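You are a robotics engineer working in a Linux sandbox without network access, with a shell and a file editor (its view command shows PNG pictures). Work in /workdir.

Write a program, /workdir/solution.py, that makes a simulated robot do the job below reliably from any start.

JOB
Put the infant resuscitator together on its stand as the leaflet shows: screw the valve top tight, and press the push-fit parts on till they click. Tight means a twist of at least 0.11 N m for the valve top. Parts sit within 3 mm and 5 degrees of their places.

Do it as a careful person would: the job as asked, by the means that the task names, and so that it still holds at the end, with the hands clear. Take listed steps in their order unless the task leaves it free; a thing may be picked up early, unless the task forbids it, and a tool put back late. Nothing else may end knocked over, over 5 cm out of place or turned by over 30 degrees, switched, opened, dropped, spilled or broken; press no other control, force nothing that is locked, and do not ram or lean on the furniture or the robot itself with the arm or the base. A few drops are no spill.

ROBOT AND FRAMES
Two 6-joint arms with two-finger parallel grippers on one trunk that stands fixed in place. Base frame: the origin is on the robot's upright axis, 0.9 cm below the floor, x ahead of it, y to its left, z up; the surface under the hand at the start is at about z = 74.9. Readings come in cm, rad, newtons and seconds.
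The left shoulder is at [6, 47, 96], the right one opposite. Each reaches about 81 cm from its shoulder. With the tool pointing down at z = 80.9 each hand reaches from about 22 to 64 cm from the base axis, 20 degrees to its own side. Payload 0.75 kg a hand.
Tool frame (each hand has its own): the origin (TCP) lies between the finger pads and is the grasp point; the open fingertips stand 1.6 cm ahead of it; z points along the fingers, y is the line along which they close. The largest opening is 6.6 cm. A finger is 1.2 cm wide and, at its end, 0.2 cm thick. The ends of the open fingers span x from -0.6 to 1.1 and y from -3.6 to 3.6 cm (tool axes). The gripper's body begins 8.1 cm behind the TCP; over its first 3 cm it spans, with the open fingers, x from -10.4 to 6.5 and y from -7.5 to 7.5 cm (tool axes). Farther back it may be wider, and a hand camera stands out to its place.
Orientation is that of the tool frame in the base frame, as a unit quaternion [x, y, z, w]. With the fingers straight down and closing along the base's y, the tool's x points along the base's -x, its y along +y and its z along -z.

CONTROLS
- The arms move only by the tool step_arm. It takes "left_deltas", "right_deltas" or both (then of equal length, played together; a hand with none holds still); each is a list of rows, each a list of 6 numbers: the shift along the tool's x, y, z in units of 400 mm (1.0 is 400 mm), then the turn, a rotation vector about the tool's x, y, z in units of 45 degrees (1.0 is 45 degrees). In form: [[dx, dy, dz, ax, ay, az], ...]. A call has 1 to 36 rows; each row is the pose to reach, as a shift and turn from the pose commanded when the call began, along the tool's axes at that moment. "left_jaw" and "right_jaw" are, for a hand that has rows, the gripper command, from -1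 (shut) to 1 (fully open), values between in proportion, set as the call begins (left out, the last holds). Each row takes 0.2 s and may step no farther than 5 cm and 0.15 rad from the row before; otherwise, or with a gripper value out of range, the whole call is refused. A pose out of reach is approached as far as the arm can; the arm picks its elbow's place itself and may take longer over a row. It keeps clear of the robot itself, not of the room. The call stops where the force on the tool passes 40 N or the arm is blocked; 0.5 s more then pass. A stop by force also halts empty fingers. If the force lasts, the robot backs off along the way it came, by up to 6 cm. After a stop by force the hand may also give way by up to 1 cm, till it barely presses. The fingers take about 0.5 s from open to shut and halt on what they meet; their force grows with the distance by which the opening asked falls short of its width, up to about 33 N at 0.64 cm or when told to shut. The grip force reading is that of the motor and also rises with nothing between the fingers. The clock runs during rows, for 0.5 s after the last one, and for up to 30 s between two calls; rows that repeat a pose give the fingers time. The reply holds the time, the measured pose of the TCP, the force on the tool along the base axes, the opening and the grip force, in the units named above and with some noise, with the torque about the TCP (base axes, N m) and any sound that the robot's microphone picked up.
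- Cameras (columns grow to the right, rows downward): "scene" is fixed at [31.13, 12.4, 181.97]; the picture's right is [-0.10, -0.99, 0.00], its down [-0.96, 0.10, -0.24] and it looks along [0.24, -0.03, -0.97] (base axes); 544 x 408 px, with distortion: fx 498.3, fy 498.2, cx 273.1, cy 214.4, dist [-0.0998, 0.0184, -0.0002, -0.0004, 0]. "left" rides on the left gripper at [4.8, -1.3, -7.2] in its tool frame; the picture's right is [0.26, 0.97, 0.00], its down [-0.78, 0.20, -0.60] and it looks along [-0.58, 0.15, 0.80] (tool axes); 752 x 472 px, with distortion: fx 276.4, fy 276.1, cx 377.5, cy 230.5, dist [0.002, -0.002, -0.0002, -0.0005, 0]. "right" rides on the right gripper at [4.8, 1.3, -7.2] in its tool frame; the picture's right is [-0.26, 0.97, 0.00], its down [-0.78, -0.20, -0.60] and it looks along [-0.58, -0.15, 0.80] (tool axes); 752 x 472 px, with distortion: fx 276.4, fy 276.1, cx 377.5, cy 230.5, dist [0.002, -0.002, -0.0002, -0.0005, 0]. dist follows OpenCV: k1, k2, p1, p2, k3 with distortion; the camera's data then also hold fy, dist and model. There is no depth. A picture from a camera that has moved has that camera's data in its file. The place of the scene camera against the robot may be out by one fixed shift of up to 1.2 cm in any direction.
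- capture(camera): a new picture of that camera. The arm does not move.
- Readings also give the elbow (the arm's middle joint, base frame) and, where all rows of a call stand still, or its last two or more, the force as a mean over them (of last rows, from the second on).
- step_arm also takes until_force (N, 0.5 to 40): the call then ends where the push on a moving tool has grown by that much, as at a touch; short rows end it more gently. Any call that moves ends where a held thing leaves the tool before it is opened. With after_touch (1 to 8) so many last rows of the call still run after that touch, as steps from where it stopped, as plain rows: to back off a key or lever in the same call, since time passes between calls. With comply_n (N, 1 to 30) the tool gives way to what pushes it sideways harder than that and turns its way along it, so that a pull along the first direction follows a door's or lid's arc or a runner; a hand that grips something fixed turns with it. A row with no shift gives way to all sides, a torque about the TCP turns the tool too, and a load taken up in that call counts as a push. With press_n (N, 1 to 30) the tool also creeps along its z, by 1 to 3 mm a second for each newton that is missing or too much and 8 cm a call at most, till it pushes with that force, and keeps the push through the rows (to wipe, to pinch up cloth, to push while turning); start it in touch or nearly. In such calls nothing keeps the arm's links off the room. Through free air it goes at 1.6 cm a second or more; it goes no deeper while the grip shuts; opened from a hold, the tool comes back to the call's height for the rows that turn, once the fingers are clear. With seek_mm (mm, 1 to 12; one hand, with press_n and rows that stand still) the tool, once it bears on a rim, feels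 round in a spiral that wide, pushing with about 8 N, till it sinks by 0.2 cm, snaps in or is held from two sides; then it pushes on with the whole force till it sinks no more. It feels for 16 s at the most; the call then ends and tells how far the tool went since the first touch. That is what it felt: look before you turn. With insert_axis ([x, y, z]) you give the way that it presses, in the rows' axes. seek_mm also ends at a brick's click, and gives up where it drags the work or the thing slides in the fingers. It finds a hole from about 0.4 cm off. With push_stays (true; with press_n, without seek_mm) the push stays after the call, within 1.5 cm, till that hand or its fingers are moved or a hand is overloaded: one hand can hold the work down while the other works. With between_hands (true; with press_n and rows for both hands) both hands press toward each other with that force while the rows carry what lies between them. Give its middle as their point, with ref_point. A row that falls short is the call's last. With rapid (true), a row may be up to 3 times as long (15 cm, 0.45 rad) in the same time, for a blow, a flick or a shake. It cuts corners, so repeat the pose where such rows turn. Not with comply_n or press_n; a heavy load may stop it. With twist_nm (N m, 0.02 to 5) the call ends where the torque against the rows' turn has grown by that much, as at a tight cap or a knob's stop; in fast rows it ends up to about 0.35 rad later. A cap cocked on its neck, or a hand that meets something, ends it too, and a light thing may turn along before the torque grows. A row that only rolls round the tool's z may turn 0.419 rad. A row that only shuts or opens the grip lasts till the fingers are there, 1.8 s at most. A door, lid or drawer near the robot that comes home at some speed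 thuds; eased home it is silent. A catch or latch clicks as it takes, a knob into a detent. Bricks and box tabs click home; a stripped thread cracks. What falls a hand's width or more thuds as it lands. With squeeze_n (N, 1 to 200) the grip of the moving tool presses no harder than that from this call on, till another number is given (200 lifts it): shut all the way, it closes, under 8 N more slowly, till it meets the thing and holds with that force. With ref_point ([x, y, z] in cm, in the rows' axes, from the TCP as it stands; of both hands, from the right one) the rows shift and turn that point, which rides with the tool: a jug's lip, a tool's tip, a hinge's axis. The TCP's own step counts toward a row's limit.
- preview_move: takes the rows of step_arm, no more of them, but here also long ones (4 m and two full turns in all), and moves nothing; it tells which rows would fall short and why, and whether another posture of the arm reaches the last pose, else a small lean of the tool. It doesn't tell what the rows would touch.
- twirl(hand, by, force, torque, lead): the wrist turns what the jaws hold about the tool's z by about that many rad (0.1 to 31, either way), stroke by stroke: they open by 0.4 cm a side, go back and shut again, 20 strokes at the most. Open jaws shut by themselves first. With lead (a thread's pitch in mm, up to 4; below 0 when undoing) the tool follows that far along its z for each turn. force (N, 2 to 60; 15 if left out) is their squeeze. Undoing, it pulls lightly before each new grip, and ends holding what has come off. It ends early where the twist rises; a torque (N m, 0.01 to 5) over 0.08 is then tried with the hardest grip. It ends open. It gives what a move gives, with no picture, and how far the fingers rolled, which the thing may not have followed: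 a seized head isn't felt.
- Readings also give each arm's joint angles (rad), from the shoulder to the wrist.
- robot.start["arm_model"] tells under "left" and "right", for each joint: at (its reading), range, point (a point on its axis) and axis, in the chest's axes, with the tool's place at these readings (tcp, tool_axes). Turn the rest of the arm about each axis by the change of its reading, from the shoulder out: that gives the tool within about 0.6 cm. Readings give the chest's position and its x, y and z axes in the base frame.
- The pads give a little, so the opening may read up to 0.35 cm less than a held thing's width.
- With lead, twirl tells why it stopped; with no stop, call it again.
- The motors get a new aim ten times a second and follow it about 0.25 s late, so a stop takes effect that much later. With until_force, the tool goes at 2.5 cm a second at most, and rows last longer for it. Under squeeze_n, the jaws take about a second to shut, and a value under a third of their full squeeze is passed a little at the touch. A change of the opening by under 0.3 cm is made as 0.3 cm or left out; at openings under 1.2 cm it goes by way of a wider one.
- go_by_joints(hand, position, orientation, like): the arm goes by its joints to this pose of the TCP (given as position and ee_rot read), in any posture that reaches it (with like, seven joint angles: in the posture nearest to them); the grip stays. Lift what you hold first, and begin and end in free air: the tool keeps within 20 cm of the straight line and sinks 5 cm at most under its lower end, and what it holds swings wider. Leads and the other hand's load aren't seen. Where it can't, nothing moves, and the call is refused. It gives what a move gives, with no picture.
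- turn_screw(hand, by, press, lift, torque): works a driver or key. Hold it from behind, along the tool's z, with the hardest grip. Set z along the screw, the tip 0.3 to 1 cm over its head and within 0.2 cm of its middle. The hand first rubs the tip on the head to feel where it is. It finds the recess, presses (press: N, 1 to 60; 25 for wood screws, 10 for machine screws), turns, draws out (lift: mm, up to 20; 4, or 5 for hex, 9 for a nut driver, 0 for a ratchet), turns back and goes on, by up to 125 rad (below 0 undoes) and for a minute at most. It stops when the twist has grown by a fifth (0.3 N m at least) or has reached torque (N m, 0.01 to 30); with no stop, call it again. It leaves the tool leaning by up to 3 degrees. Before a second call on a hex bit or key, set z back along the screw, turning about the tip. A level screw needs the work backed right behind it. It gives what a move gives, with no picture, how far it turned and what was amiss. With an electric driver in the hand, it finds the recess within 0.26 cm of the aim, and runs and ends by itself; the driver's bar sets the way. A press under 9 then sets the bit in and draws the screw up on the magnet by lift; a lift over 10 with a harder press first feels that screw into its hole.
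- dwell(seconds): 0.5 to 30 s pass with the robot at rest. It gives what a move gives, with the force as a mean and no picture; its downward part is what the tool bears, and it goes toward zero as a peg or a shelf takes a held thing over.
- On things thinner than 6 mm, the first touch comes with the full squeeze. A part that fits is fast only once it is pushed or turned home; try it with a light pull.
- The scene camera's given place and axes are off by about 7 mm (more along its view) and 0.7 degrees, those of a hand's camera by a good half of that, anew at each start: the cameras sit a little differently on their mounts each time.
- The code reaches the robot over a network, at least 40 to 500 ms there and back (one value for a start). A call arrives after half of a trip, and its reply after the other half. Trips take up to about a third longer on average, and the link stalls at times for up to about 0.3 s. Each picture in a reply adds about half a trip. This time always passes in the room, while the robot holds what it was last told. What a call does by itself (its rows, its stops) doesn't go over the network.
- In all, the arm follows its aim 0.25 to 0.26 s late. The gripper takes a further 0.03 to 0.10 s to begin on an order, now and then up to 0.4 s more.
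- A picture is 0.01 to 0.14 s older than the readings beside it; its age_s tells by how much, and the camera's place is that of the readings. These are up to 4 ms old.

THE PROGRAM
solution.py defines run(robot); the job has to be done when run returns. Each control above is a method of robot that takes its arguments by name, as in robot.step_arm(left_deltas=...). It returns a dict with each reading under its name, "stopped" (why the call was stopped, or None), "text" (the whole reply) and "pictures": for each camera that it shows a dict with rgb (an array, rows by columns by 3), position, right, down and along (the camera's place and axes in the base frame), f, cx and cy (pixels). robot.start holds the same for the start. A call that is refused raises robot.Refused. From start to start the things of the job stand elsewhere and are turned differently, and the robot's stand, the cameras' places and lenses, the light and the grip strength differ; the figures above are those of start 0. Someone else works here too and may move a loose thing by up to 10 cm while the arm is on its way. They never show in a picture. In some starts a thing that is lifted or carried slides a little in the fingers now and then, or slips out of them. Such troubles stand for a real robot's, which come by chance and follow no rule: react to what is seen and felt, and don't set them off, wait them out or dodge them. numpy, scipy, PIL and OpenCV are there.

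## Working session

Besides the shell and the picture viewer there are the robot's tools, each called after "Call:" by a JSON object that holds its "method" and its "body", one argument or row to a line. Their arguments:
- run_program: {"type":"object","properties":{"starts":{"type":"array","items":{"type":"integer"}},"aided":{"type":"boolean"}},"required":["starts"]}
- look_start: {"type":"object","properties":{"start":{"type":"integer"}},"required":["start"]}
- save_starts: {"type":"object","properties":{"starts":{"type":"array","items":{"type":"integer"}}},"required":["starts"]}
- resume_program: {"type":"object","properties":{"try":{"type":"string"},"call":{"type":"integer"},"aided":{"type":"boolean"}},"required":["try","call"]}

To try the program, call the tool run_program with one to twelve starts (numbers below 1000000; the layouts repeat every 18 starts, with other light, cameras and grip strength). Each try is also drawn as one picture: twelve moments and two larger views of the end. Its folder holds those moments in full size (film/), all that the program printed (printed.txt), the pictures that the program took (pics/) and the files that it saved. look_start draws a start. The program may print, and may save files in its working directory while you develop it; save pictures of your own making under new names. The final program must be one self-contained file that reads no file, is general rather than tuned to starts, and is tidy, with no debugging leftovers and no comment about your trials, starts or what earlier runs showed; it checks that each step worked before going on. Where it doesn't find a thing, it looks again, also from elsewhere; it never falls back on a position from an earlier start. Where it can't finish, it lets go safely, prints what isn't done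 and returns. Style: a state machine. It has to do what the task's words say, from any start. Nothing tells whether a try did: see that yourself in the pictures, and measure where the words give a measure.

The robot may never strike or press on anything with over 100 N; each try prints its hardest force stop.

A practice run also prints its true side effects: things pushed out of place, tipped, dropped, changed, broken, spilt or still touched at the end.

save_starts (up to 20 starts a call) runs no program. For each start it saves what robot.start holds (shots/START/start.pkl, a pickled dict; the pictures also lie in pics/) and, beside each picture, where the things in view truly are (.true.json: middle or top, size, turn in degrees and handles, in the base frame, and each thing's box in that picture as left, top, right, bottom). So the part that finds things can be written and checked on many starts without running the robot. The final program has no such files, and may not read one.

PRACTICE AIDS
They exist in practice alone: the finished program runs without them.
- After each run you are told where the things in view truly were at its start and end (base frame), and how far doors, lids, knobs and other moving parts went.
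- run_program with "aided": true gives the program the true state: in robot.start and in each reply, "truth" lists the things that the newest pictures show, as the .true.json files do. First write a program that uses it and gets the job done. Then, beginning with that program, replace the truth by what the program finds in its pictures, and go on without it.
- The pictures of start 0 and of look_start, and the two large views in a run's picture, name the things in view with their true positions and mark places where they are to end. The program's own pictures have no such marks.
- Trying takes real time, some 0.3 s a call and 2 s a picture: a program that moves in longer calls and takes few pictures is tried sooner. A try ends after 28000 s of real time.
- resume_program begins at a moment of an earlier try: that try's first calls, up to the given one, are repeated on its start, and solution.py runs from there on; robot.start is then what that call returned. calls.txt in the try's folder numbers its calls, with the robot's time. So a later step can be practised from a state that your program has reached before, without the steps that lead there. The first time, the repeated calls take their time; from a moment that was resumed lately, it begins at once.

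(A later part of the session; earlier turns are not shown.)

```bash
cd /workdir; for s in 200 203 205 206 210 211; do echo $s: scenes $(ls runs/036_start$s/pics | grep scene.png | cut -d_ -f1) anchors $(grep go_by runs/036_start$s/calls.txt | cut -d' ' -f1); done; python dev/crops.py 036_start200 270 480 37.7 -3.8 94 7.5 30
```

```text
200: scenes 000 011 447 487 anchors 1 5 380 381 395 396 431 432
203: scenes 000 011 176 273 anchors 1 5 137 138 139 202 203 224 225
205: scenes 000 009 173 anchors 1 4 137 138
206: scenes 000 011 anchors 1 5 576 580 581
210: scenes 000 009 156 anchors 1 4 93 94 95
211: scenes 000 011 043 anchors 1 5 31 32 88
30
```

View /workdir/view/a.png

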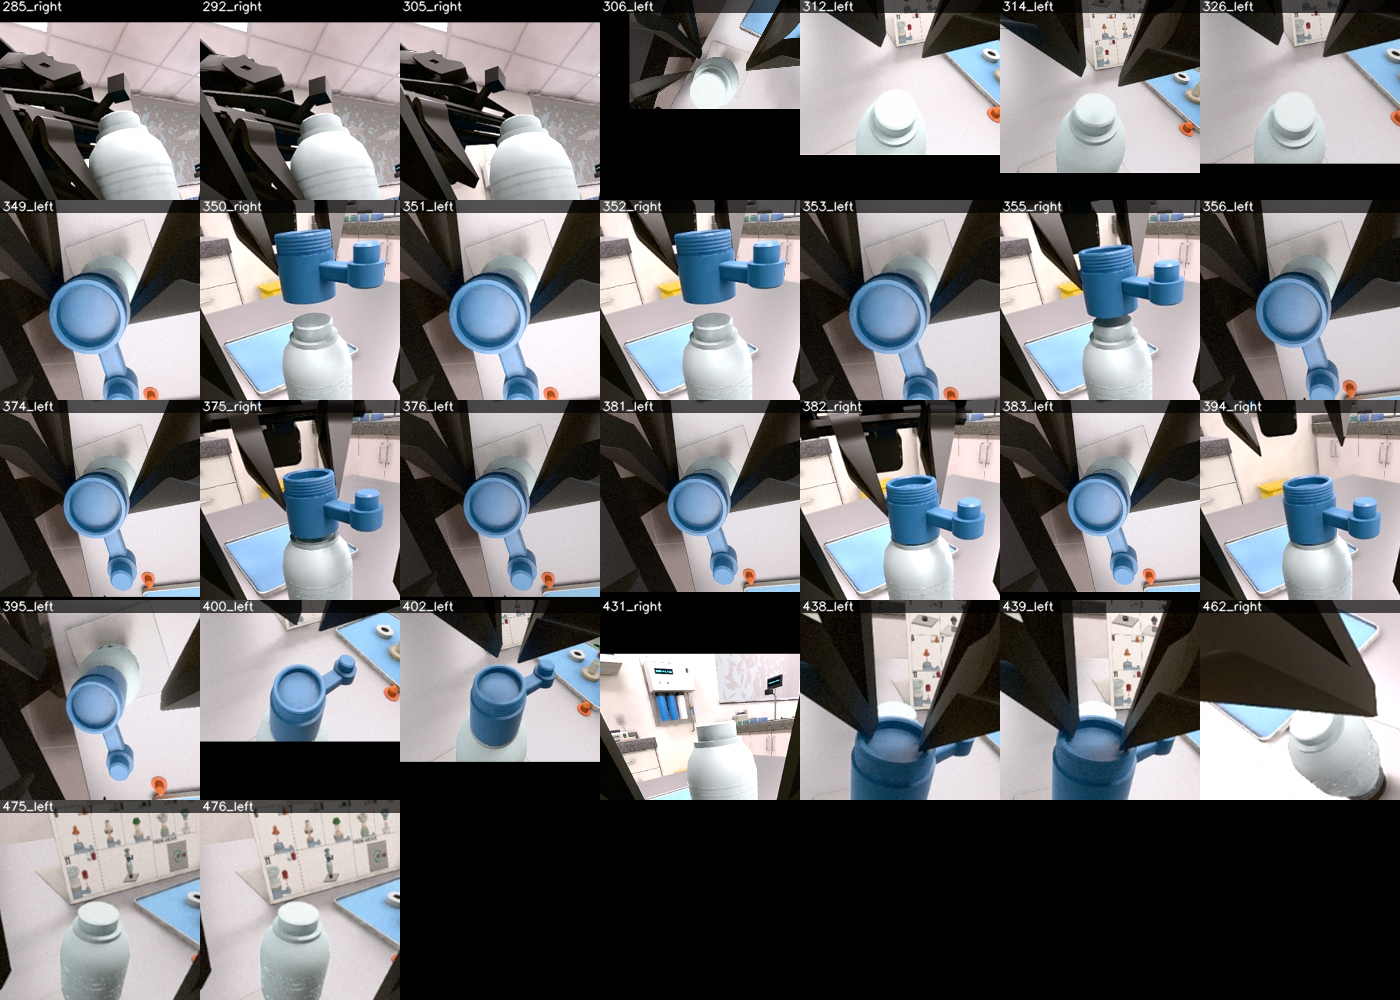

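```bash
cd /workdir; ls src dev; wc -l src/*.py solution.py
```

```text
dev:
__pycache__
all.sh
ba.py
cfg.py
cfg0.py
cl.py
col.py
col2.py
crops.py
dry.py
ed.py
final_v1.py
fing.pkl
fing.py
fing2.py
fing3.py
fing4.py
fitshape.py
fm.py
fric.py
ga.py
grips.py
harness.py
hb.py
hb2.py
hb3.py
kinfit.py
kinfit2.py
lag.py
lag2.py
lag3.py
lay
lib.py
lp.py
main.py
mask1.pkl
obs1.pkl
ortho.py
plot.py
q1.py
q10.py
q11.py
q12.py
q13.py
q14.py
q2.py
q3.py
q4.py
q7.py
q8.py
q9.py
rep.py
replay.py
ring.py
seen.py
shapefit.pkl
shapes0.py
show.py
sim.py
sp.py
spout.py
spout2.py
st.py
surv.py
t1.py
tab.py
tr.py
vis.py
yaw.py
yaw2.py
yaw3.py

src:
a_geometry.py
b_parts.py
c_arm.py
d_estimate.py
e_vision.py
f_world.py
g_search.py
h_job.py
   240 src/a_geometry.py
   158 src/b_parts.py
   200 src/c_arm.py
   208 src/d_estimate.py
   256 src/e_vision.py
   418 src/f_world.py
   234 src/g_search.py
   705 src/h_job.py
  2407 solution.py
  4826 total
```

```bash
cd /workdir; cat src/h_job.py | sed -n 1,420p
```

```text
# ---------------------------------------------------------------------------------------------
# The job
# ---------------------------------------------------------------------------------------------

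YAWS = np.radians(np.arange(0, 360, 10))
TILTS = np.radians(np.arange(-180, 180, 5))
ROLL = np.eye(6)[5]
# Where a hand surveys the table from: how far ahead and outward, and its turn inward and tilt.
LOOKOUTS = [(25, 30, 0, -0.15), (36, 18, 0.5, 0.1), (42, 28, 0, 0.05), (48, 34, 0, 0.25), (36, 42, -0.15, 0)]
SIDE_ARM = 0.4                  # its handiest bearing, from the line to the right shoulder
TIGHT = 0.22                    # N m as the motor reads it; the wrist's own friction is about 0.03 of that
SLID = [0.25, 0.05, 0.25, 0.05, 0.12, 0.05]                      # how far a part may have shifted in the fingers
BY_THE_SIDE = {BAG: Grip(9.7, 5.95, 6.6, give=0.5, bite=0.5),    # where it narrows, so that it cannot slide up
               BODY: Grip(1.45, 4.0, 5.4, bite=0.5),             # clear of the bag and the thread
               LIMITER: Grip(0.84, 3.9, 5.6, bite=0.45, endwise=True)}      # together with the side arm under it


class Job:
    """A state machine: each state is a method that does one step, checks it and returns the next state.

    Getting ready:      survey > search > calibrate > choose_spot (> pull_stand)
    For each part:      (sight_side_arm >) approach (> search) > pick > carry (> put_down) > align > insert, then
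      if it is laid on:   release > check
      if it is pushed on: push > release > check (> press_home, squeeze_home or mend > check)
      the valve top:      steady > hold_body > screw > let_go > release > check
    Ending:             sight_side_arm > square_up > finish
    Trouble in any state leads to recover, and too much of it to give_up.
    """

    def __init__(self, robot):
        self.link = Link(robot)
        self.world = World(self.link)
        self.things, self.hands = self.world.things, self.world.hands
        self.to_do = list(LEAFLET_ORDER)
        self.tries = collections.Counter()
        self.hand, self.grip, self.seat, self.spot = self.hands[0], None, None, None
        self.tight = False

    def run(self, state):
        while state:
            state = self.step(state)

    def step(self, state):
        try:
            return state()
        except (Trouble, ValueError, LookupError, cv2.error) as trouble:
            print(f"{state.__name__}: {trouble}")
            return self.recover if self.may_try("recover", 10) and not isinstance(trouble, Hopeless) else self.give_up

    def may_try(self, what, times):
        """Counts an attempt at something, for the part that is being mounted."""
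        self.tries[what, len(self.to_do)] += 1
        return self.tries[what, len(self.to_do)] <= times

    # What the states share

    @property
    def kind(self):
        return self.to_do[0] if self.to_do else None

    @property
    def part(self):
        return self.things.get(self.kind)

    @property
    def held(self):
        return self.part and self.part.parent is self.hand

    @property
    def fast(self):
        """Whether the part has clicked home or is screwed tight."""
        return {"push": self.link.clicks > 0, "screw": self.tight, "lay": False}[self.kind.fit]

    @property
    def tower(self):
        return [self.things[kind] for kind in [STAND] + LEAFLET_ORDER if kind not in self.to_do]

    def astray(self):
        """The part's pose on its seat."""
        return inv(self.seat) @ self.part.pose_on(self.things[self.kind.on])

    def height(self):
        return self.astray()[2, 3]

    def foot(self):
        """The held part's foot in the tool's frame."""
        return self.part.pose_on(self.hand)[:3, 3]

    def goal(self, height):
        """The tool's pose that puts the held part so far above its seat."""
        return self.things[self.kind.on].pose @ self.seat @ shift(z=height) @ inv(self.part.pose_on(self.hand))

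    def sees(self, hand, thing, *others):
        picture = hand.look()
        for other in others:
            self.world.measure(picture, other)
        return self.world.measure(picture, thing).seen

    def shake_tower(self, turn=0.012):
        """The tower stands loosely in the socket, so it may lean when it is touched, and turn by its side arm."""
        if HOUSING not in self.to_do:
            turn = FIXED if BODY in self.to_do else max(turn, 0.04 * (self.kind is LIMITER))
            self.things[HOUSING].loosen([0.05, 0.05, 0.03, 0.008, 0.008, turn])

    def expect_on_seat(self):
        spread = [0.1, 0.1, 0.3, 0.05, 0.05, FIXED if self.kind.round else 0.1]
        self.world.place(self.kind, self.things[self.kind.on], self.seat, spread)

    def watch(self):
        """Measures the part and the top of the tower with both hands' cameras; tells if the part was seen."""
        return any([self.sees(hand, self.part, *self.tower[-6:]) for hand in (self.hand.other, self.hand)])

    def holds(self):
        """Whether the part is still felt or seen between the fingers; if it is seen, it is measured there."""
        gap = self.hand.arm.gap
        if gap < min(0.3 * self.grip.width - 0.15, 0.5):
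            return False
        for spread in (0.3, 1.0, 3.0):
            self.part.loosen(spread * np.array(SLID))
            if self.sees(self.hand, self.part):
                return norm(self.part.centre - put(self.hand.pose, TIP)) < self.kind.size + 0.7
        return gap > 0.18

    def reach(self, hand, thing, held, q, opening):
        """Brings the open fingers down round a thing, making sure on the way that it is still there."""
        hand.travel(hand.arm.ik(raised(thing.pose @ held, 5), q), jaw=opening)
        for rise in (5, 2):
            if rise < 5:
                hand.line(raised(thing.pose @ held, rise))
            if not self.sees(hand, thing):
                raise Trouble(f"the {thing.kind.name} is no longer where it was")
        hand.correct(raised(thing.pose @ held, 2), tolerance=0.12)
        if not hand.arrive(thing.pose @ held):
            raise Trouble(f"the fingers do not get down to the {thing.kind.name}")

    def take_by_the_side(self, hand, thing, also=()):
        """Grips a part of the tower with the fingers about level, clear also of these postures of the other arm."""
        grip, name = BY_THE_SIDE[thing.kind], thing.kind.name
        yaw, tilt, side = grid(YAWS, np.radians(np.arange(75, 121, 5)), (-1, 1))
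        holds = grip.pose(yaw, tilt * side)
        poses = thing.pose @ holds
        q, cost = Space(hand, also=also).postures(poses, grip.opening, *(poses @ shift(z=z) for z in (-2, -4, -6)))
        if np.isinf(cost.min()):
            raise Trouble(f"the {name} cannot be held")
        held, q = holds[cost.argmin()], q[cost.argmin()]
        hand.travel(hand.arm.ik(thing.pose @ held @ shift(z=-6), q), jaw=grip.opening)
        self.shake_tower()
        for back in (2.5, 0):
            if not self.sees(hand, thing):
                raise Trouble(f"the {name} is no longer where it was")
            hand.line(thing.pose @ held @ shift(z=-back), 0.2)
        hand.arrive(thing.pose @ held)
        hand.arm.shut()
        if abs(grip.misfit(hand.arm.gap)) > 2:
            raise Trouble(f"the fingers missed the {name}")

    @staticmethod
    def leave_by_the_side(hand, thing):
        hand.relax()
        hand.arm.set_jaw(BY_THE_SIDE[thing.kind].opening)
        hand.line(hand.pose @ shift(z=-6))

    # Getting ready

    def sweep(self):
        """A search in new pictures: from the scene camera and from each free hand, a little elsewhere every time."""
        if not self.may_try("search", 7):
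            raise Hopeless("there is nowhere else to look")
        count = self.tries["search", len(self.to_do)] - 1
        aside = shift(*(count > 0) * spin(Z, 2.4 * count)[:2, 0] * [3, 7])
        for hand in self.hands:
            hand.park()
        pictures = [self.world.look("scene")]
        for hand in [self.hand.other] if self.held else self.hands:
            for x, y, turn, tilt in LOOKOUTS:
                pose = aside @ shift(x, hand.outward * y, 109) @ pointing(-hand.outward * turn, tilt)
                q = hand.arm.ik(pose, hand.rest)
                if Space(hand).clearance(q, OPEN) > 2:
                    hand.travel(q.clip(hand.arm.low + 0.08, hand.arm.high - 0.08), jaw=OPEN)
                    pictures.append(hand.look())
            hand.park()
        return Search(self.world, pictures)

    def survey(self):
        """Finds how the hands' cameras sit and brings the arms to rest."""
        for hand in self.hands:
            hand.arm.anchor()
            self.world.measure_fingers(hand.look(), hand)
            hand.arm.follow([hand.rest])
        return self.search

    def search(self):
        """Looks for the loose parts on the table; one that was lost over the tower may have fallen onto its seat."""
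        self.sweep().find_all(self.to_do)
        if self.part:
            return self.calibrate if self.kind is HOUSING else self.approach
        if self.seat is None:
            return self.search
        self.expect_on_seat()
        return self.check

    def calibrate(self):
        """Looks at the stand from several sides, which shows how the arms' readings err."""
        stand = self.things[STAND]
        for hand in self.hands:
            seen = 0
            for distance, elevation, bearing in ((24, 0.7, 0.7), (22, 0.7, -0.7), (18, 1.3, 0)):
                hand.view(stand.centre, distance, elevation, bearing)
                seen += self.sees(hand, stand, *self.world.near(hand.pose[:3, 3], 25, stand))
            hand.park()
            if seen < 2:
                raise Trouble("the stand is no longer where it was")
        return self.choose_spot

    def choose_spot(self):
        """Finds a free place for the stand where a hand can stand upright above the valve top."""
        stand = self.things[STAND]
        here = stand.centre[:2]
        spots = here + np.stack(grid(np.arange(-24, 25), np.arange(-24, 25)), 1)
        spots = spots[norm(spots - here, axis=1).argsort()]
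        left, right = (norm(spots - hand.arm.shoulder[:2], axis=1) for hand in self.hands)
        cost = (0.3 * (left - 60).clip(0) ** 2 + 0.3 * (right - 58).clip(0) ** 2
                + 4 * (np.minimum(left, right) - 54).clip(0) ** 2 + 0.3 * norm(spots - here, axis=1))
        others = [thing for thing in self.world.everything if thing is not stand and thing.parent is stand.parent]
        others = cKDTree(np.vstack([put(thing.pose, thing.kind.skin)[:, :2] for thing in others]))
        plate = put(stand.pose, STAND.skin[(np.abs(STAND.skin).max(1) > 7) & (STAND.skin[:, 2] < 0.1)])[:, :2] - here
        room = min(others.query(plate + here)[0].min() - 0.1, 1.5)
        i = next(i for i in cost.argsort() if i == 0 or (
            self.world.inland(plate + spots[i]).min() > 1
            and others.query(plate + np.linspace(here, spots[i], 12)[:, None], distance_upper_bound=2)[0].min() > room))
        dbg(here, spots[i], left[i], right[i], cost[0], cost[i])
        if cost[0] - cost[i] < 15 or not self.may_try("pull", 4):
            return self.carry if self.held else self.approach
        self.spot = spots[i]
        return self.put_down if self.held else self.pull_stand

    def pull_stand(self):
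        """Takes the stand by the wall of its socket and slides it, bearing some of its weight."""
        stand, grip = self.things[STAND], STAND.grip
        way = np.r_[self.spot - stand.centre[:2], 0]
        yaw, tilt = grid(YAWS, np.radians(np.arange(0, 41, 5)))
        holds = grip.pose(yaw, tilt)
        plans = []
        for hand in self.hands:
            space = Space(hand, [stand])
            q, cost = space.from_above(stand.pose @ holds, grip.opening, 5)
            cost += space.cost(hand.arm.ik(shift(*way) @ stand.pose @ holds, q), grip.opening) + 2 * tilt ** 2
            lever = abs(np.cross(stand.centre - hand.arm.shoulder, unit(way))[2])
            plans.append((cost.min() + lever / 60, hand, holds[cost.argmin()], q[cost.argmin()]))
        cost, hand, held, q = min(plans, key=lambda plan: plan[0])
        if np.isinf(cost):
            return self.approach
        self.hand = hand
        self.reach(hand, stand, held, q, grip.opening)
        hand.arm.set_jaw(0)
        start, extra = hand.pose, np.zeros(6)
        hand.arm.urge = np.array([0, -1, -1, 0, 0, 0])
        hand.arm.glide(hand.bearing(start, 4 * UP))
        for share in [*np.linspace(0, 1, int(norm(way) / 2.5) + 2)[1:], 1, 1]:
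            pose = shift(*way * share) @ start
            if hand.arm.glide(hand.bearing(pose, 4 * UP + 4 * unit(way)) + extra, 6):
                break
            extra[0] = np.clip(extra[0] + 0.7 * (hand.arm.ik(pose, q) - hand.q)[0], -0.08, 0.08)
        hand.relax()
        hand.arm.set_jaw(grip.opening)
        moved = shift(*(put(hand.pose, TIP) - put(start, TIP))[:2])
        self.world.note(STAND, moved @ stand.pose, 1.0)
        hand.line(shift(z=5) @ hand.pose)
        self.find_stand(hand)
        return self.choose_spot

    def find_stand(self, hand):
        stand = self.things[STAND]
        hand.view(stand.centre, 22, 0.8)
        picture = hand.look()
        if not (self.world.measure(picture, stand).seen
                or self.world.measure(picture, self.world.note(STAND, stand.pose, 2.0)).seen):
            self.sweep().find_stand()
        hand.park()

    # Fetching a part

    def sight_side_arm(self):
        """Looks how the tower is turned, since the next step goes by the valve body's side arm."""
        left, right = self.hands
        left.park()
        right.view(self.things[BODY].centre, 18, 0.5)
        self.shake_tower(0.08)
        picture = right.look()
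        if not {thing.kind for thing in self.tower if self.world.measure(picture, thing).seen} & {BODY, LIMITER}:
            raise Trouble("the valve body is no longer where it was")
        return self.approach if self.to_do else self.square_up

    def approach(self):
        """Takes a close look at the part and at what lies round it, and another if it is not where it was."""
        if not self.part:
            return self.search
        was, axis, count = self.part.centre, self.part.pose[:3, 2], self.tries["look", len(self.to_do)]
        self.hand = hand = min(self.hands, key=lambda hand: norm(was - hand.arm.shoulder))
        hand.other.park()
        bearing = 0.7 * np.sin(2.1 * count) + 0.8 * hand.broadside(was, axis) * (self.kind is LIMITER)
        hand.view(was, 16 + self.kind.size, 1.0, bearing)
        picture, around = hand.look(), self.world.near(was, 18, *self.tower)
        Search(self.world, [picture]).find_again([thing for thing in around if thing.parent is self.world.table])
        if self.part and norm(self.part.centre - was) < 0.8:
            self.world.mind_knob(picture, self.part)
            return self.pick
        self.world.false_leads[self.kind].append(was)
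        return self.approach if self.may_try("look", 30) and count % 3 < 2 else self.search

    def seats(self):
        """The poses that the part may end in, one for each turn about the tower's axis that the leaflet allows."""
        base = self.things[self.kind.on].pose @ self.kind.seat
        if self.kind is BODY:
            yaws = heading(self.things[STAND].pose) + np.arange(4) * np.pi / 2
            yaws = yaws[np.abs(wrap(yaws - azimuth(self.hands[1].arm.shoulder - base[:3, 3]) - SIDE_ARM)) < 0.82]
        elif self.kind is DIVERTER:
            yaws = heading(self.things[BODY].pose) + np.array([np.pi])
        else:
            yaws = YAWS
        return base @ spin(Z, yaws - heading(base))

    def plan_hold(self, hand, grip):
        """The cost, tool pose and posture of the best way to hold the part, both to take it and to mount it."""
        kind, pose = self.kind, self.part.pose
        step = 10 if abs(pose[2, 2]) > 0.9 else 5
        yaw, tilt = grid(np.radians(np.arange(0, 360, step)) + np.arctan2(pose[2, 1], pose[2, 0]), TILTS)
        holds = grip.pose(yaw, tilt)
        slant = np.abs((pose @ holds)[:, 2, 1])
        fair = (slant < 0.66) & (lean(pose @ holds) > np.pi - 1.1)
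        holds, tilt = holds[fair], tilt[fair]
        q, cost = Space(hand, [self.part], bare=self.part).from_above(pose @ holds, grip.opening, 5)
        if np.isinf(cost).all():
            return np.inf, None, None
        space, mounting = Space(hand, [self.part]), np.full(len(holds), np.inf)
        if not kind.round:
            mounting = np.min([space.from_above(seat @ holds, grip.opening, kind.rise)[1] for seat in self.seats()], 0)
        elif not grip.endwise:
            for each in np.unique(tilt[np.isfinite(cost)]):
                poses = shift(z=kind.drop) @ self.seats() @ grip.pose(0, each)
                mounting[tilt == each] = space.from_above(poses, grip.opening, kind.rise)[1].min()
        cost += np.minimum(mounting + 0.5 * np.sin(tilt) ** 2, 10 + 5 * np.abs(tilt)) + 4 * slant[fair]
        dbg('hold', hand.side, cost.min(), np.degrees(tilt[cost.argmin()]), slant[fair][cost.argmin()], q[cost.argmin()])
        return cost.min(), holds[cost.argmin()], q[cost.argmin()]

    def pick(self):
        """Grips the part and lifts it; a thin flange is first drawn away from whatever it could catch under."""
        part = self.part
        for hand, grip in itertools.product((self.hand, self.hand.other), (self.kind.grip, *self.kind.spares)):
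            cost, held, q = self.plan_hold(hand, grip)
            if np.isfinite(cost):
                break
        else:
            raise Trouble(f"the {self.kind.name} cannot be taken where it is")
        self.hand, self.grip = hand, grip
        hand.other.park()
        self.reach(hand, part, held, q, grip.opening)
        if grip.off:
            hand.arm.set_jaw(grip.width + 0.05)
        hand.arm.shut()
        if abs(grip.misfit(hand.arm.gap)) > 1 and self.may_try("grip again", 2):
            hand.arm.set_jaw(grip.opening)
            raise Trouble(f"the fingers have no good hold on the {self.kind.name}")
        pose = part.pose_on(hand)
        part.settle(hand, shift(y=grip.off - put(pose, grip.height * UP)[1]) @ pose, 0.5 * np.array(SLID))
        against = self.world.footprints(hand)
        against = against[norm(against - part.centre[:2], axis=1) < self.kind.size + 0.5]
        if self.kind.fit == "lay" and len(against):
            hand.line(shift(*0.6 * unit(part.centre[:2] - against.mean(0)), 0.15) @ hand.pose, 0.1, free=False)
        hand.line(raised(hand.pose, 5))
        if not self.holds():
            raise Trouble(f"the {self.kind.name} did not come along")
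        return self.carry

    def carry(self):
        """Brings the part above its seat, and the other hand's camera beside it."""
        hand, kind, part = self.hand, self.kind, self.part
        seats = self.seats()
        poses = shift(z=kind.drop) @ seats @ inv(part.pose_on(hand))
        q, cost = Space(hand, [part]).from_above(poses, self.grip.width + 1, kind.rise)
        if np.isinf(cost.min()) or self.grip.endwise:
            return self.put_down
        self.seat, low = inv(self.things[kind.on].pose) @ seats[cost.argmin()], q[cost.argmin()]
        high = hand.arm.ik(self.goal(kind.drop + kind.rise), low)
        hand.travel(high)
        entry = put(seats[0], kind.entry * UP)
        bearing = 0.7 * hand.other.broadside(entry, self.things[BODY].pose[:3, 0]) if kind is LIMITER else 0.0
        hand.other.view(entry, 15, 0.4, bearing, [(low, OPEN), (high, OPEN)])
        return self.align

    def put_down(self):
        """Sets the part down on a free spot, turned as nearly as it is to be mounted, to take it afresh."""
        hand, part = self.hand, self.part
        hand.other.park()
        spots = self.world.free_spots(hand, self.kind.size + 3)[:6]
        which, yaw, tilt = grid(range(len(spots)), YAWS[::2], np.radians(np.arange(-60, 61, 5)))
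        held = part.pose_on(hand)
        lying = pointing(yaw, tilt) @ held
        lying[:, :3, 3] = spots[which] - lying[:, :3, :3] @ self.kind.centre
        lying[:, 2, 3] = spots[which, 2] + 0.25 - (lying[:, 2, :3] @ self.kind.skin.T).min(1)
        poses = lying @ inv(held)
        q, cost = Space(hand, [part]).from_above(poses, self.grip.opening, 4)
        seat = self.seats()[0]
        turn = heading(lying) - azimuth(spots[which] - hand.arm.shoulder)
        if not self.kind.round:
            cost += np.abs(wrap(turn - heading(seat) + azimuth(seat[:3, 3] - hand.arm.shoulder)))
        best = (cost + 5 * lean(lying)).argmin()
        if np.isinf(cost[best]) or not self.may_try("put down", 6):
            raise Trouble(f"there is no place to set the {self.kind.name} down")
        hand.travel(hand.arm.ik(raised(poses[best], 4), q[best]))
        hand.arrive(poses[best])
        hand.arm.set_jaw(self.grip.opening)
        self.world.let_fall(part)
        hand.withdraw()
        return self.choose_spot if self.kind is HOUSING else self.approach

    # Mounting it
```

```bash
cd /workdir; cat src/h_job.py | sed -n 420,710p
```

```text
    def align(self):
        """Brings the part right over its seat; its turn is taken from the camera that sees it most nearly end on."""
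        hand, kind = self.hand, self.kind
        if not self.holds():
            raise Trouble(f"the {kind.name} has left the fingers")
        if self.grip.misfit(hand.arm.gap) < -1 and self.may_try("grip again", 2):
            return self.put_down
        self.shake_tower()
        picture = hand.other.look()
        if not any([self.world.measure(picture, thing).seen for thing in self.tower]):
            raise Trouble("the stand is no longer where it was")
        if not kind.round:
            self.part.loosen(0.3 * np.array(SLID) + np.r_[0, 0, 0, 0.1 * np.abs(self.part.pose_on(hand)[:3, 2])])
            eyes = unit([self.world.cameras[each.side].pose_on(self.part)[:3, 3] for each in self.hands])
            self.sees(self.hands[np.abs(eyes[:, 1]).argmin()], self.part)
        self.watch()
        if self.world.mind_knob(picture, self.part) and self.may_try("turn round", 3):
            return self.carry
        hand.line(self.goal(kind.entry + 0.7), 0.15)
        self.watch()
        return self.insert

    def lower(self, depth, beside):
        """Lowers the part in short steps, keeping it over its seat, until it is so deep or bears on something."""
        hand, stalls = self.hand, 0
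        while self.height() > depth + 0.1 and stalls < 3:
            height = self.height()
            threading = abs(height - self.kind.narrows - 0.2) < 0.6
            if not stalls:
                hand.correct(beside @ self.goal(height), self.foot(), 0.06 if threading else 0.15, free=False)
            step = min(0.3 if threading else 0.6, height - depth + 0.1) + 0.12 * stalls
            hand.line(beside @ self.goal(height - step), 0.1, free=False)
            stalls = stalls + 1 if self.height() > height - 0.06 else 0
            dbg('lower', stalls, self.astray()[:3, 3], hand.arm.gap, self.link.reply[hand.side + '_ft_force'][2])

    def insert(self):
        """Lowers the part onto its seat; where it catches on a rim, it is lifted and aimed a little aside."""
        hand, kind = self.hand, self.kind
        count = self.tries["insert", len(self.to_do)]
        beside = shift(*spin(Z, 2.4 * count)[:2, 0] * 0.035 * np.sqrt(max(count - 1, 0)))
        for depth in sorted({max(kind.narrows - 0.5, kind.drop), kind.drop}, reverse=True):
            self.lower(depth, beside)
            self.shake_tower()
            if not self.holds():
                raise Trouble(f"the {kind.name} has left the fingers")
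            self.watch()
            dbg('seen', self.astray()[:3, 3], np.degrees(lean(self.astray())))
            caught = self.height() > min(depth + 1.1, kind.narrows - 0.22)
            if caught or norm(self.astray()[:2, 3]) > 0.7 or lean(self.astray()) > 0.2:
                hand.line(shift(z=kind.entry + 1.0 - self.height()) @ hand.pose, 0.15)
                if not self.may_try("insert", 20):
                    raise Trouble(f"the {kind.name} does not go on")
                return self.carry if count % 3 == 2 or lean(self.astray()) > 0.1 else self.align
        return {"push": self.push, "screw": self.steady, "lay": self.release}[kind.fit]

    def push(self):
        """Pushes the part as hard as it can be without sliding in the fingers; on the side arm only lightly."""
        hand = self.hand
        hand.press(self.goal(0), self.foot(), 5 if self.kind is LIMITER else 0.55 * hand.arm.grip_force)
        return self.release

    def release(self):
        """Lets go of the part and draws the fingers off it."""
        self.hand.relax()
        self.hand.arm.set_jaw(self.kind.grip.opening)
        self.expect_on_seat()
        self.hand.withdraw()
        return self.check

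    def check(self):
        """Goes on to the next part only if this one is seen in its place and has clicked, where it should."""
        kind = self.kind
        self.things[STAND].loosen([0.1, 0.1, 0.01, 0.001, 0.001, 0.01])
        self.shake_tower()
        seen = self.watch()
        if not seen and not self.fast:
            self.hand.view(self.part.centre, 16, 0.7)
            seen = self.sees(self.hand, self.part) or self.world.measure_above(self.hand.look(), self.part)
        seated = norm(self.astray()[:3, 3]) < 0.28 and lean(self.astray()) < 0.08
        dbg('CHECK', kind.name, seen, self.fast, self.astray()[:3, 3], np.degrees(lean(self.astray())), np.degrees(heading(self.astray())), truth(kind))
        popped = self.link.pops and self.link.clicks < (kind.fit == "push")
        if popped and self.may_try("mend", 2):
            return self.mend
        if not popped and (self.fast or (seen and seated and kind.fit == "lay")):
            self.to_do.pop(0)
            self.seat, self.link.clicks, self.link.pops, self.world.whim = None, 0, 0, 0
            return self.sight_side_arm if self.kind in (DIVERTER, LIMITER, None) else self.approach
        if not seen:
            self.world.forget(kind)
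            raise Trouble(f"the {kind.name} did not stay on")
        askew = kind is DIVERTER and abs(heading(self.astray())) > 0.09 and self.may_try("turn", 2)
        started = self.height() < kind.narrows - 0.2 and not askew
        if started and kind.fit == "screw":
            return self.hold_body
        if started and kind is LIMITER and self.may_try("squeeze", 3):
            return self.squeeze_home
        if started and kind.ledge and self.may_try("press", 4):
            return self.press_home
        if popped:
            raise Hopeless("a joint has come loose and does not click home again")
        if not self.may_try("take off", 4):
            raise Trouble(f"the {kind.name} does not go home")
        return self.approach

    def press_home(self):
        """Presses on the part from above with both fingertips."""
        hand, part, (radius, height) = self.hand, self.part, self.kind.ledge
        hand.other.park()
        opening = max(2 * radius - 0.2, 0)
        yaw, tilt = grid(YAWS, np.radians(np.arange(-55, 56, 5)))
        presses = shift(z=height + 0.5) @ pointing(yaw, tilt) @ shift(-TIP[0] - 0.4 * np.sign(tilt), 0, -TIP[2])
        q, cost = Space(hand).from_above(part.pose @ presses, opening, 5)
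        best = (cost + tilt ** 2).argmin()
        if np.isinf(cost[best]):
            raise Trouble(f"the {self.kind.name} cannot be pressed from above")
        self.reach(hand, part, presses[best], q[best], opening)
        hand.press(shift(z=-0.5) @ part.pose @ presses[best], TIP, 34 if self.kind.fit == "push" else 6)
        hand.line(shift(z=2) @ hand.pose)
        hand.withdraw()
        self.expect_on_seat()
        return self.check

    def squeeze_home(self):
        """Squeezes the limiter and the side arm together, since a hard push on that arm would tip the tower."""
        left, self.hand = self.hands
        left.park()
        self.take_by_the_side(self.hand, self.part)
        if not self.fast:
            self.hand.press(self.hand.pose, TIP, 5 * self.tries["squeeze", len(self.to_do)])
        self.leave_by_the_side(self.hand, self.part)
        self.expect_on_seat()
        return self.check

    def mend(self):
        """A joint has popped loose: presses the bag and the valve body down again, until one of them clicks."""
        hand, clicks = self.hand, self.link.clicks
        hand.other.park()
        for kind in (BAG, BODY):
            if kind not in self.to_do and self.link.clicks <= clicks:
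                self.take_by_the_side(hand, self.things[kind])
                hand.press(hand.pose, TIP, 36)
                self.leave_by_the_side(hand, self.things[kind])
        hand.view(self.part.centre, 16, 0.7)
        return self.check

    def steady(self):
        """Sets the valve top on its thread and leaves the screwing to the hand that is nearer."""
        body = self.things[BODY]
        self.hand.press(self.goal(0), self.foot(), 6)
        self.hand.relax()
        self.hand.arm.set_jaw(TOP.grip.opening)
        self.part.loosen([0.05, 0.05, 0.1, 0.02, 0.02, FIXED], body)
        self.hand = min(self.hands, key=lambda hand: norm(body.centre - hand.arm.shoulder))
        return self.hold_body

    def upright_on_top(self):
        """The posture, with the wrist not rolled, that holds the valve top most nearly along its axis."""
        arm, foot = self.hand.arm, self.part.pose[:3, 3]
        x, y, _ = foot - arm.shoulder
        poses = pointing(np.arctan2(y, x), np.radians(np.arange(60))) @ shift(z=-TIP[2])
        q = arm.ik(shift(*foot + TOP.grip.height * UP) @ poses, self.hand.rest)
        return q[(self.hand.room(q)[:, 2] > 0).argmax()]

    def hold_body(self):
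        """The other hand takes the valve body from the side, so that it cannot turn along."""
        hand, helper, body = self.hand, self.hand.other, self.things[BODY]
        upright = self.upright_on_top()
        if norm(hand.pose[:3, 3] - self.part.centre) > 3:
            helper.withdraw()
            helper.park()
            hand.travel(hand.arm.ik(hand.arm.fk(upright) @ shift(5, 0, -1), upright), jaw=TOP.grip.opening)
            self.sees(hand, self.part, body)
            hand.line(hand.arm.fk(self.upright_on_top()))
        self.take_by_the_side(helper, body, [(upright + roll * ROLL, OPEN) for roll in np.arange(-3, 3.1, 0.4)])
        return self.screw

    def twist(self, more):
        replies = [self.link.reply] + [self.link.call("dwell", seconds=0.5) for _ in range(more)]
        return np.mean([reply[self.hand.side + "_torque"][2] for reply in replies])

    def screw(self):
        """One stroke of the wrist, or less if the twist shows that the valve top is tight."""
        hand, arm, top = self.hand, self.hand.arm, self.part
        if not self.may_try("stroke", 12):
            raise Trouble("the valve top does not get tight")
        arm.set_jaw(TOP.grip.opening)
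        top.settle(self.things[BODY], shift(z=self.height()) @ self.seat, [0.03, 0.03, 0.2, 0.01, 0.01, FIXED])
        q = hand.as_read(arm.ik(raised(hand.pose, 0.4), hand.q))
        arm.follow([q, q * (1 - ROLL) - 2.75 * ROLL])
        self.shake_tower()
        self.watch()
        pose = arm.fk(self.upright_on_top() * (1 - ROLL) + hand.q * ROLL)
        if not hand.arrive(pose, TIP * UP):
            return self.screw
        arm.shut(20)
        dbg('stroke', self.astray()[:3, 3], np.degrees(np.pi - lean(pose)), truth(TOP), truth(BODY))
        if abs(arm.gap - TOP.grip.width) > 0.5:
            raise Trouble("the fingers missed the valve top")
        aim = hand.bearing(hand.pose, -3 * UP)
        for angle in np.arange(0.3, 5.5, 0.3):
            if arm.drive([aim + angle * ROLL] * 2):
                break
            if self.twist(0) > TIGHT - 0.03 and self.twist(5) > TIGHT:
                dbg('tight', angle, self.twist(5), self.height())
                self.tight = self.height() < 0.35
                if self.tight:
                    return self.let_go
        return self.screw

    def let_go(self):
        """The other hand lets go of the valve body, after pressing it home again if it has popped loose."""
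        helper = self.hand.other
        self.hand.relax()
        if self.link.clicks < 0:
            helper.press(helper.pose, TIP, 26)
        self.leave_by_the_side(helper, self.things[BODY])
        return self.release

    # Ending

    def square_up(self):
        """Turns the whole resuscitator in the socket until its side arm is square to the stand, as in the leaflet."""
        if self.link.clicks < 0:
            raise Hopeless("a joint has come loose")
        hand, grip = self.hands[1], LIMITER.grip
        stand, housing, body, limiter = (self.things[kind] for kind in (STAND, HOUSING, BODY, LIMITER))
        askew = wrap(4 * (heading(body.pose) - heading(stand.pose))) / 4
        dbg('askew', np.degrees(askew), truth(BODY), truth(STAND))
        holds = grip.pose(*grid(YAWS, TILTS[np.abs(TILTS) < 1.6]))
        q, cost = Space(hand, [limiter]).from_above(limiter.pose @ holds, grip.opening, 5)
        if abs(askew) < np.radians(3) or np.isinf(cost.min()) or not self.may_try("square up", 3):
            return self.finish if abs(askew) < np.radians(5) else self.give_up
        self.reach(hand, limiter, holds[cost.argmin()], q[cost.argmin()], grip.opening)
        hand.arm.set_jaw(0, 6)
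        hand.line(body.pose @ spin(Z, -askew) @ inv(body.pose) @ hand.pose, 0.1)
        hand.arm.set_jaw(grip.opening)
        housing.settle(stand, housing.pose_on(stand) @ spin(Z, -askew), [0.1, 0.1, 0.05, 0.01, 0.01, 0.1])
        hand.withdraw()
        return self.sight_side_arm

    def finish(self):
        for hand in self.hands:
            hand.park()
        print("The resuscitator is put together.")

    def recover(self):
        """Gets the hands clear, keeping hold of the part if it is still held, and looks where the stand is."""
        self.world.whim = min(self.world.whim + 1, 3)
        for hand in self.hands:
            hand.arm.anchor()
        if self.held and self.fast:
            return self.release
        if self.held and not self.holds():
            self.world.forget(self.kind)
        for hand in [self.hand.other] if self.held else self.hands:
            hand.get_clear()
        if STAND not in self.things:
            return self.search
        self.find_stand(self.hand.other)
        if not self.to_do:
            return self.sight_side_arm
        if self.part and self.part.parent in self.tower:
            return self.check
        if self.held:
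            return self.choose_spot if self.kind is HOUSING else self.carry
        if self.part and self.tries["recover", len(self.to_do)] % 3 == 0:
            self.world.false_leads[self.kind].append(self.part.centre)
            return self.search
        return self.calibrate if self.kind is HOUSING else self.approach

    def give_up(self):
        """Sets down what is held, gets the hands clear and says what is left to do."""
        steps = [self.put_down] if self.held else []
        self.tries.clear()
        for step in steps + [hand.get_clear for hand in self.hands]:
            try:
                step()
            except Trouble as trouble:
                print(f"give_up: {trouble}")
        print("Not done:", ", ".join(f"mounting the {kind.name}" for kind in self.to_do) or "squaring up")


def run(robot):
    job = Job(robot)
    job.run(job.survey)
```

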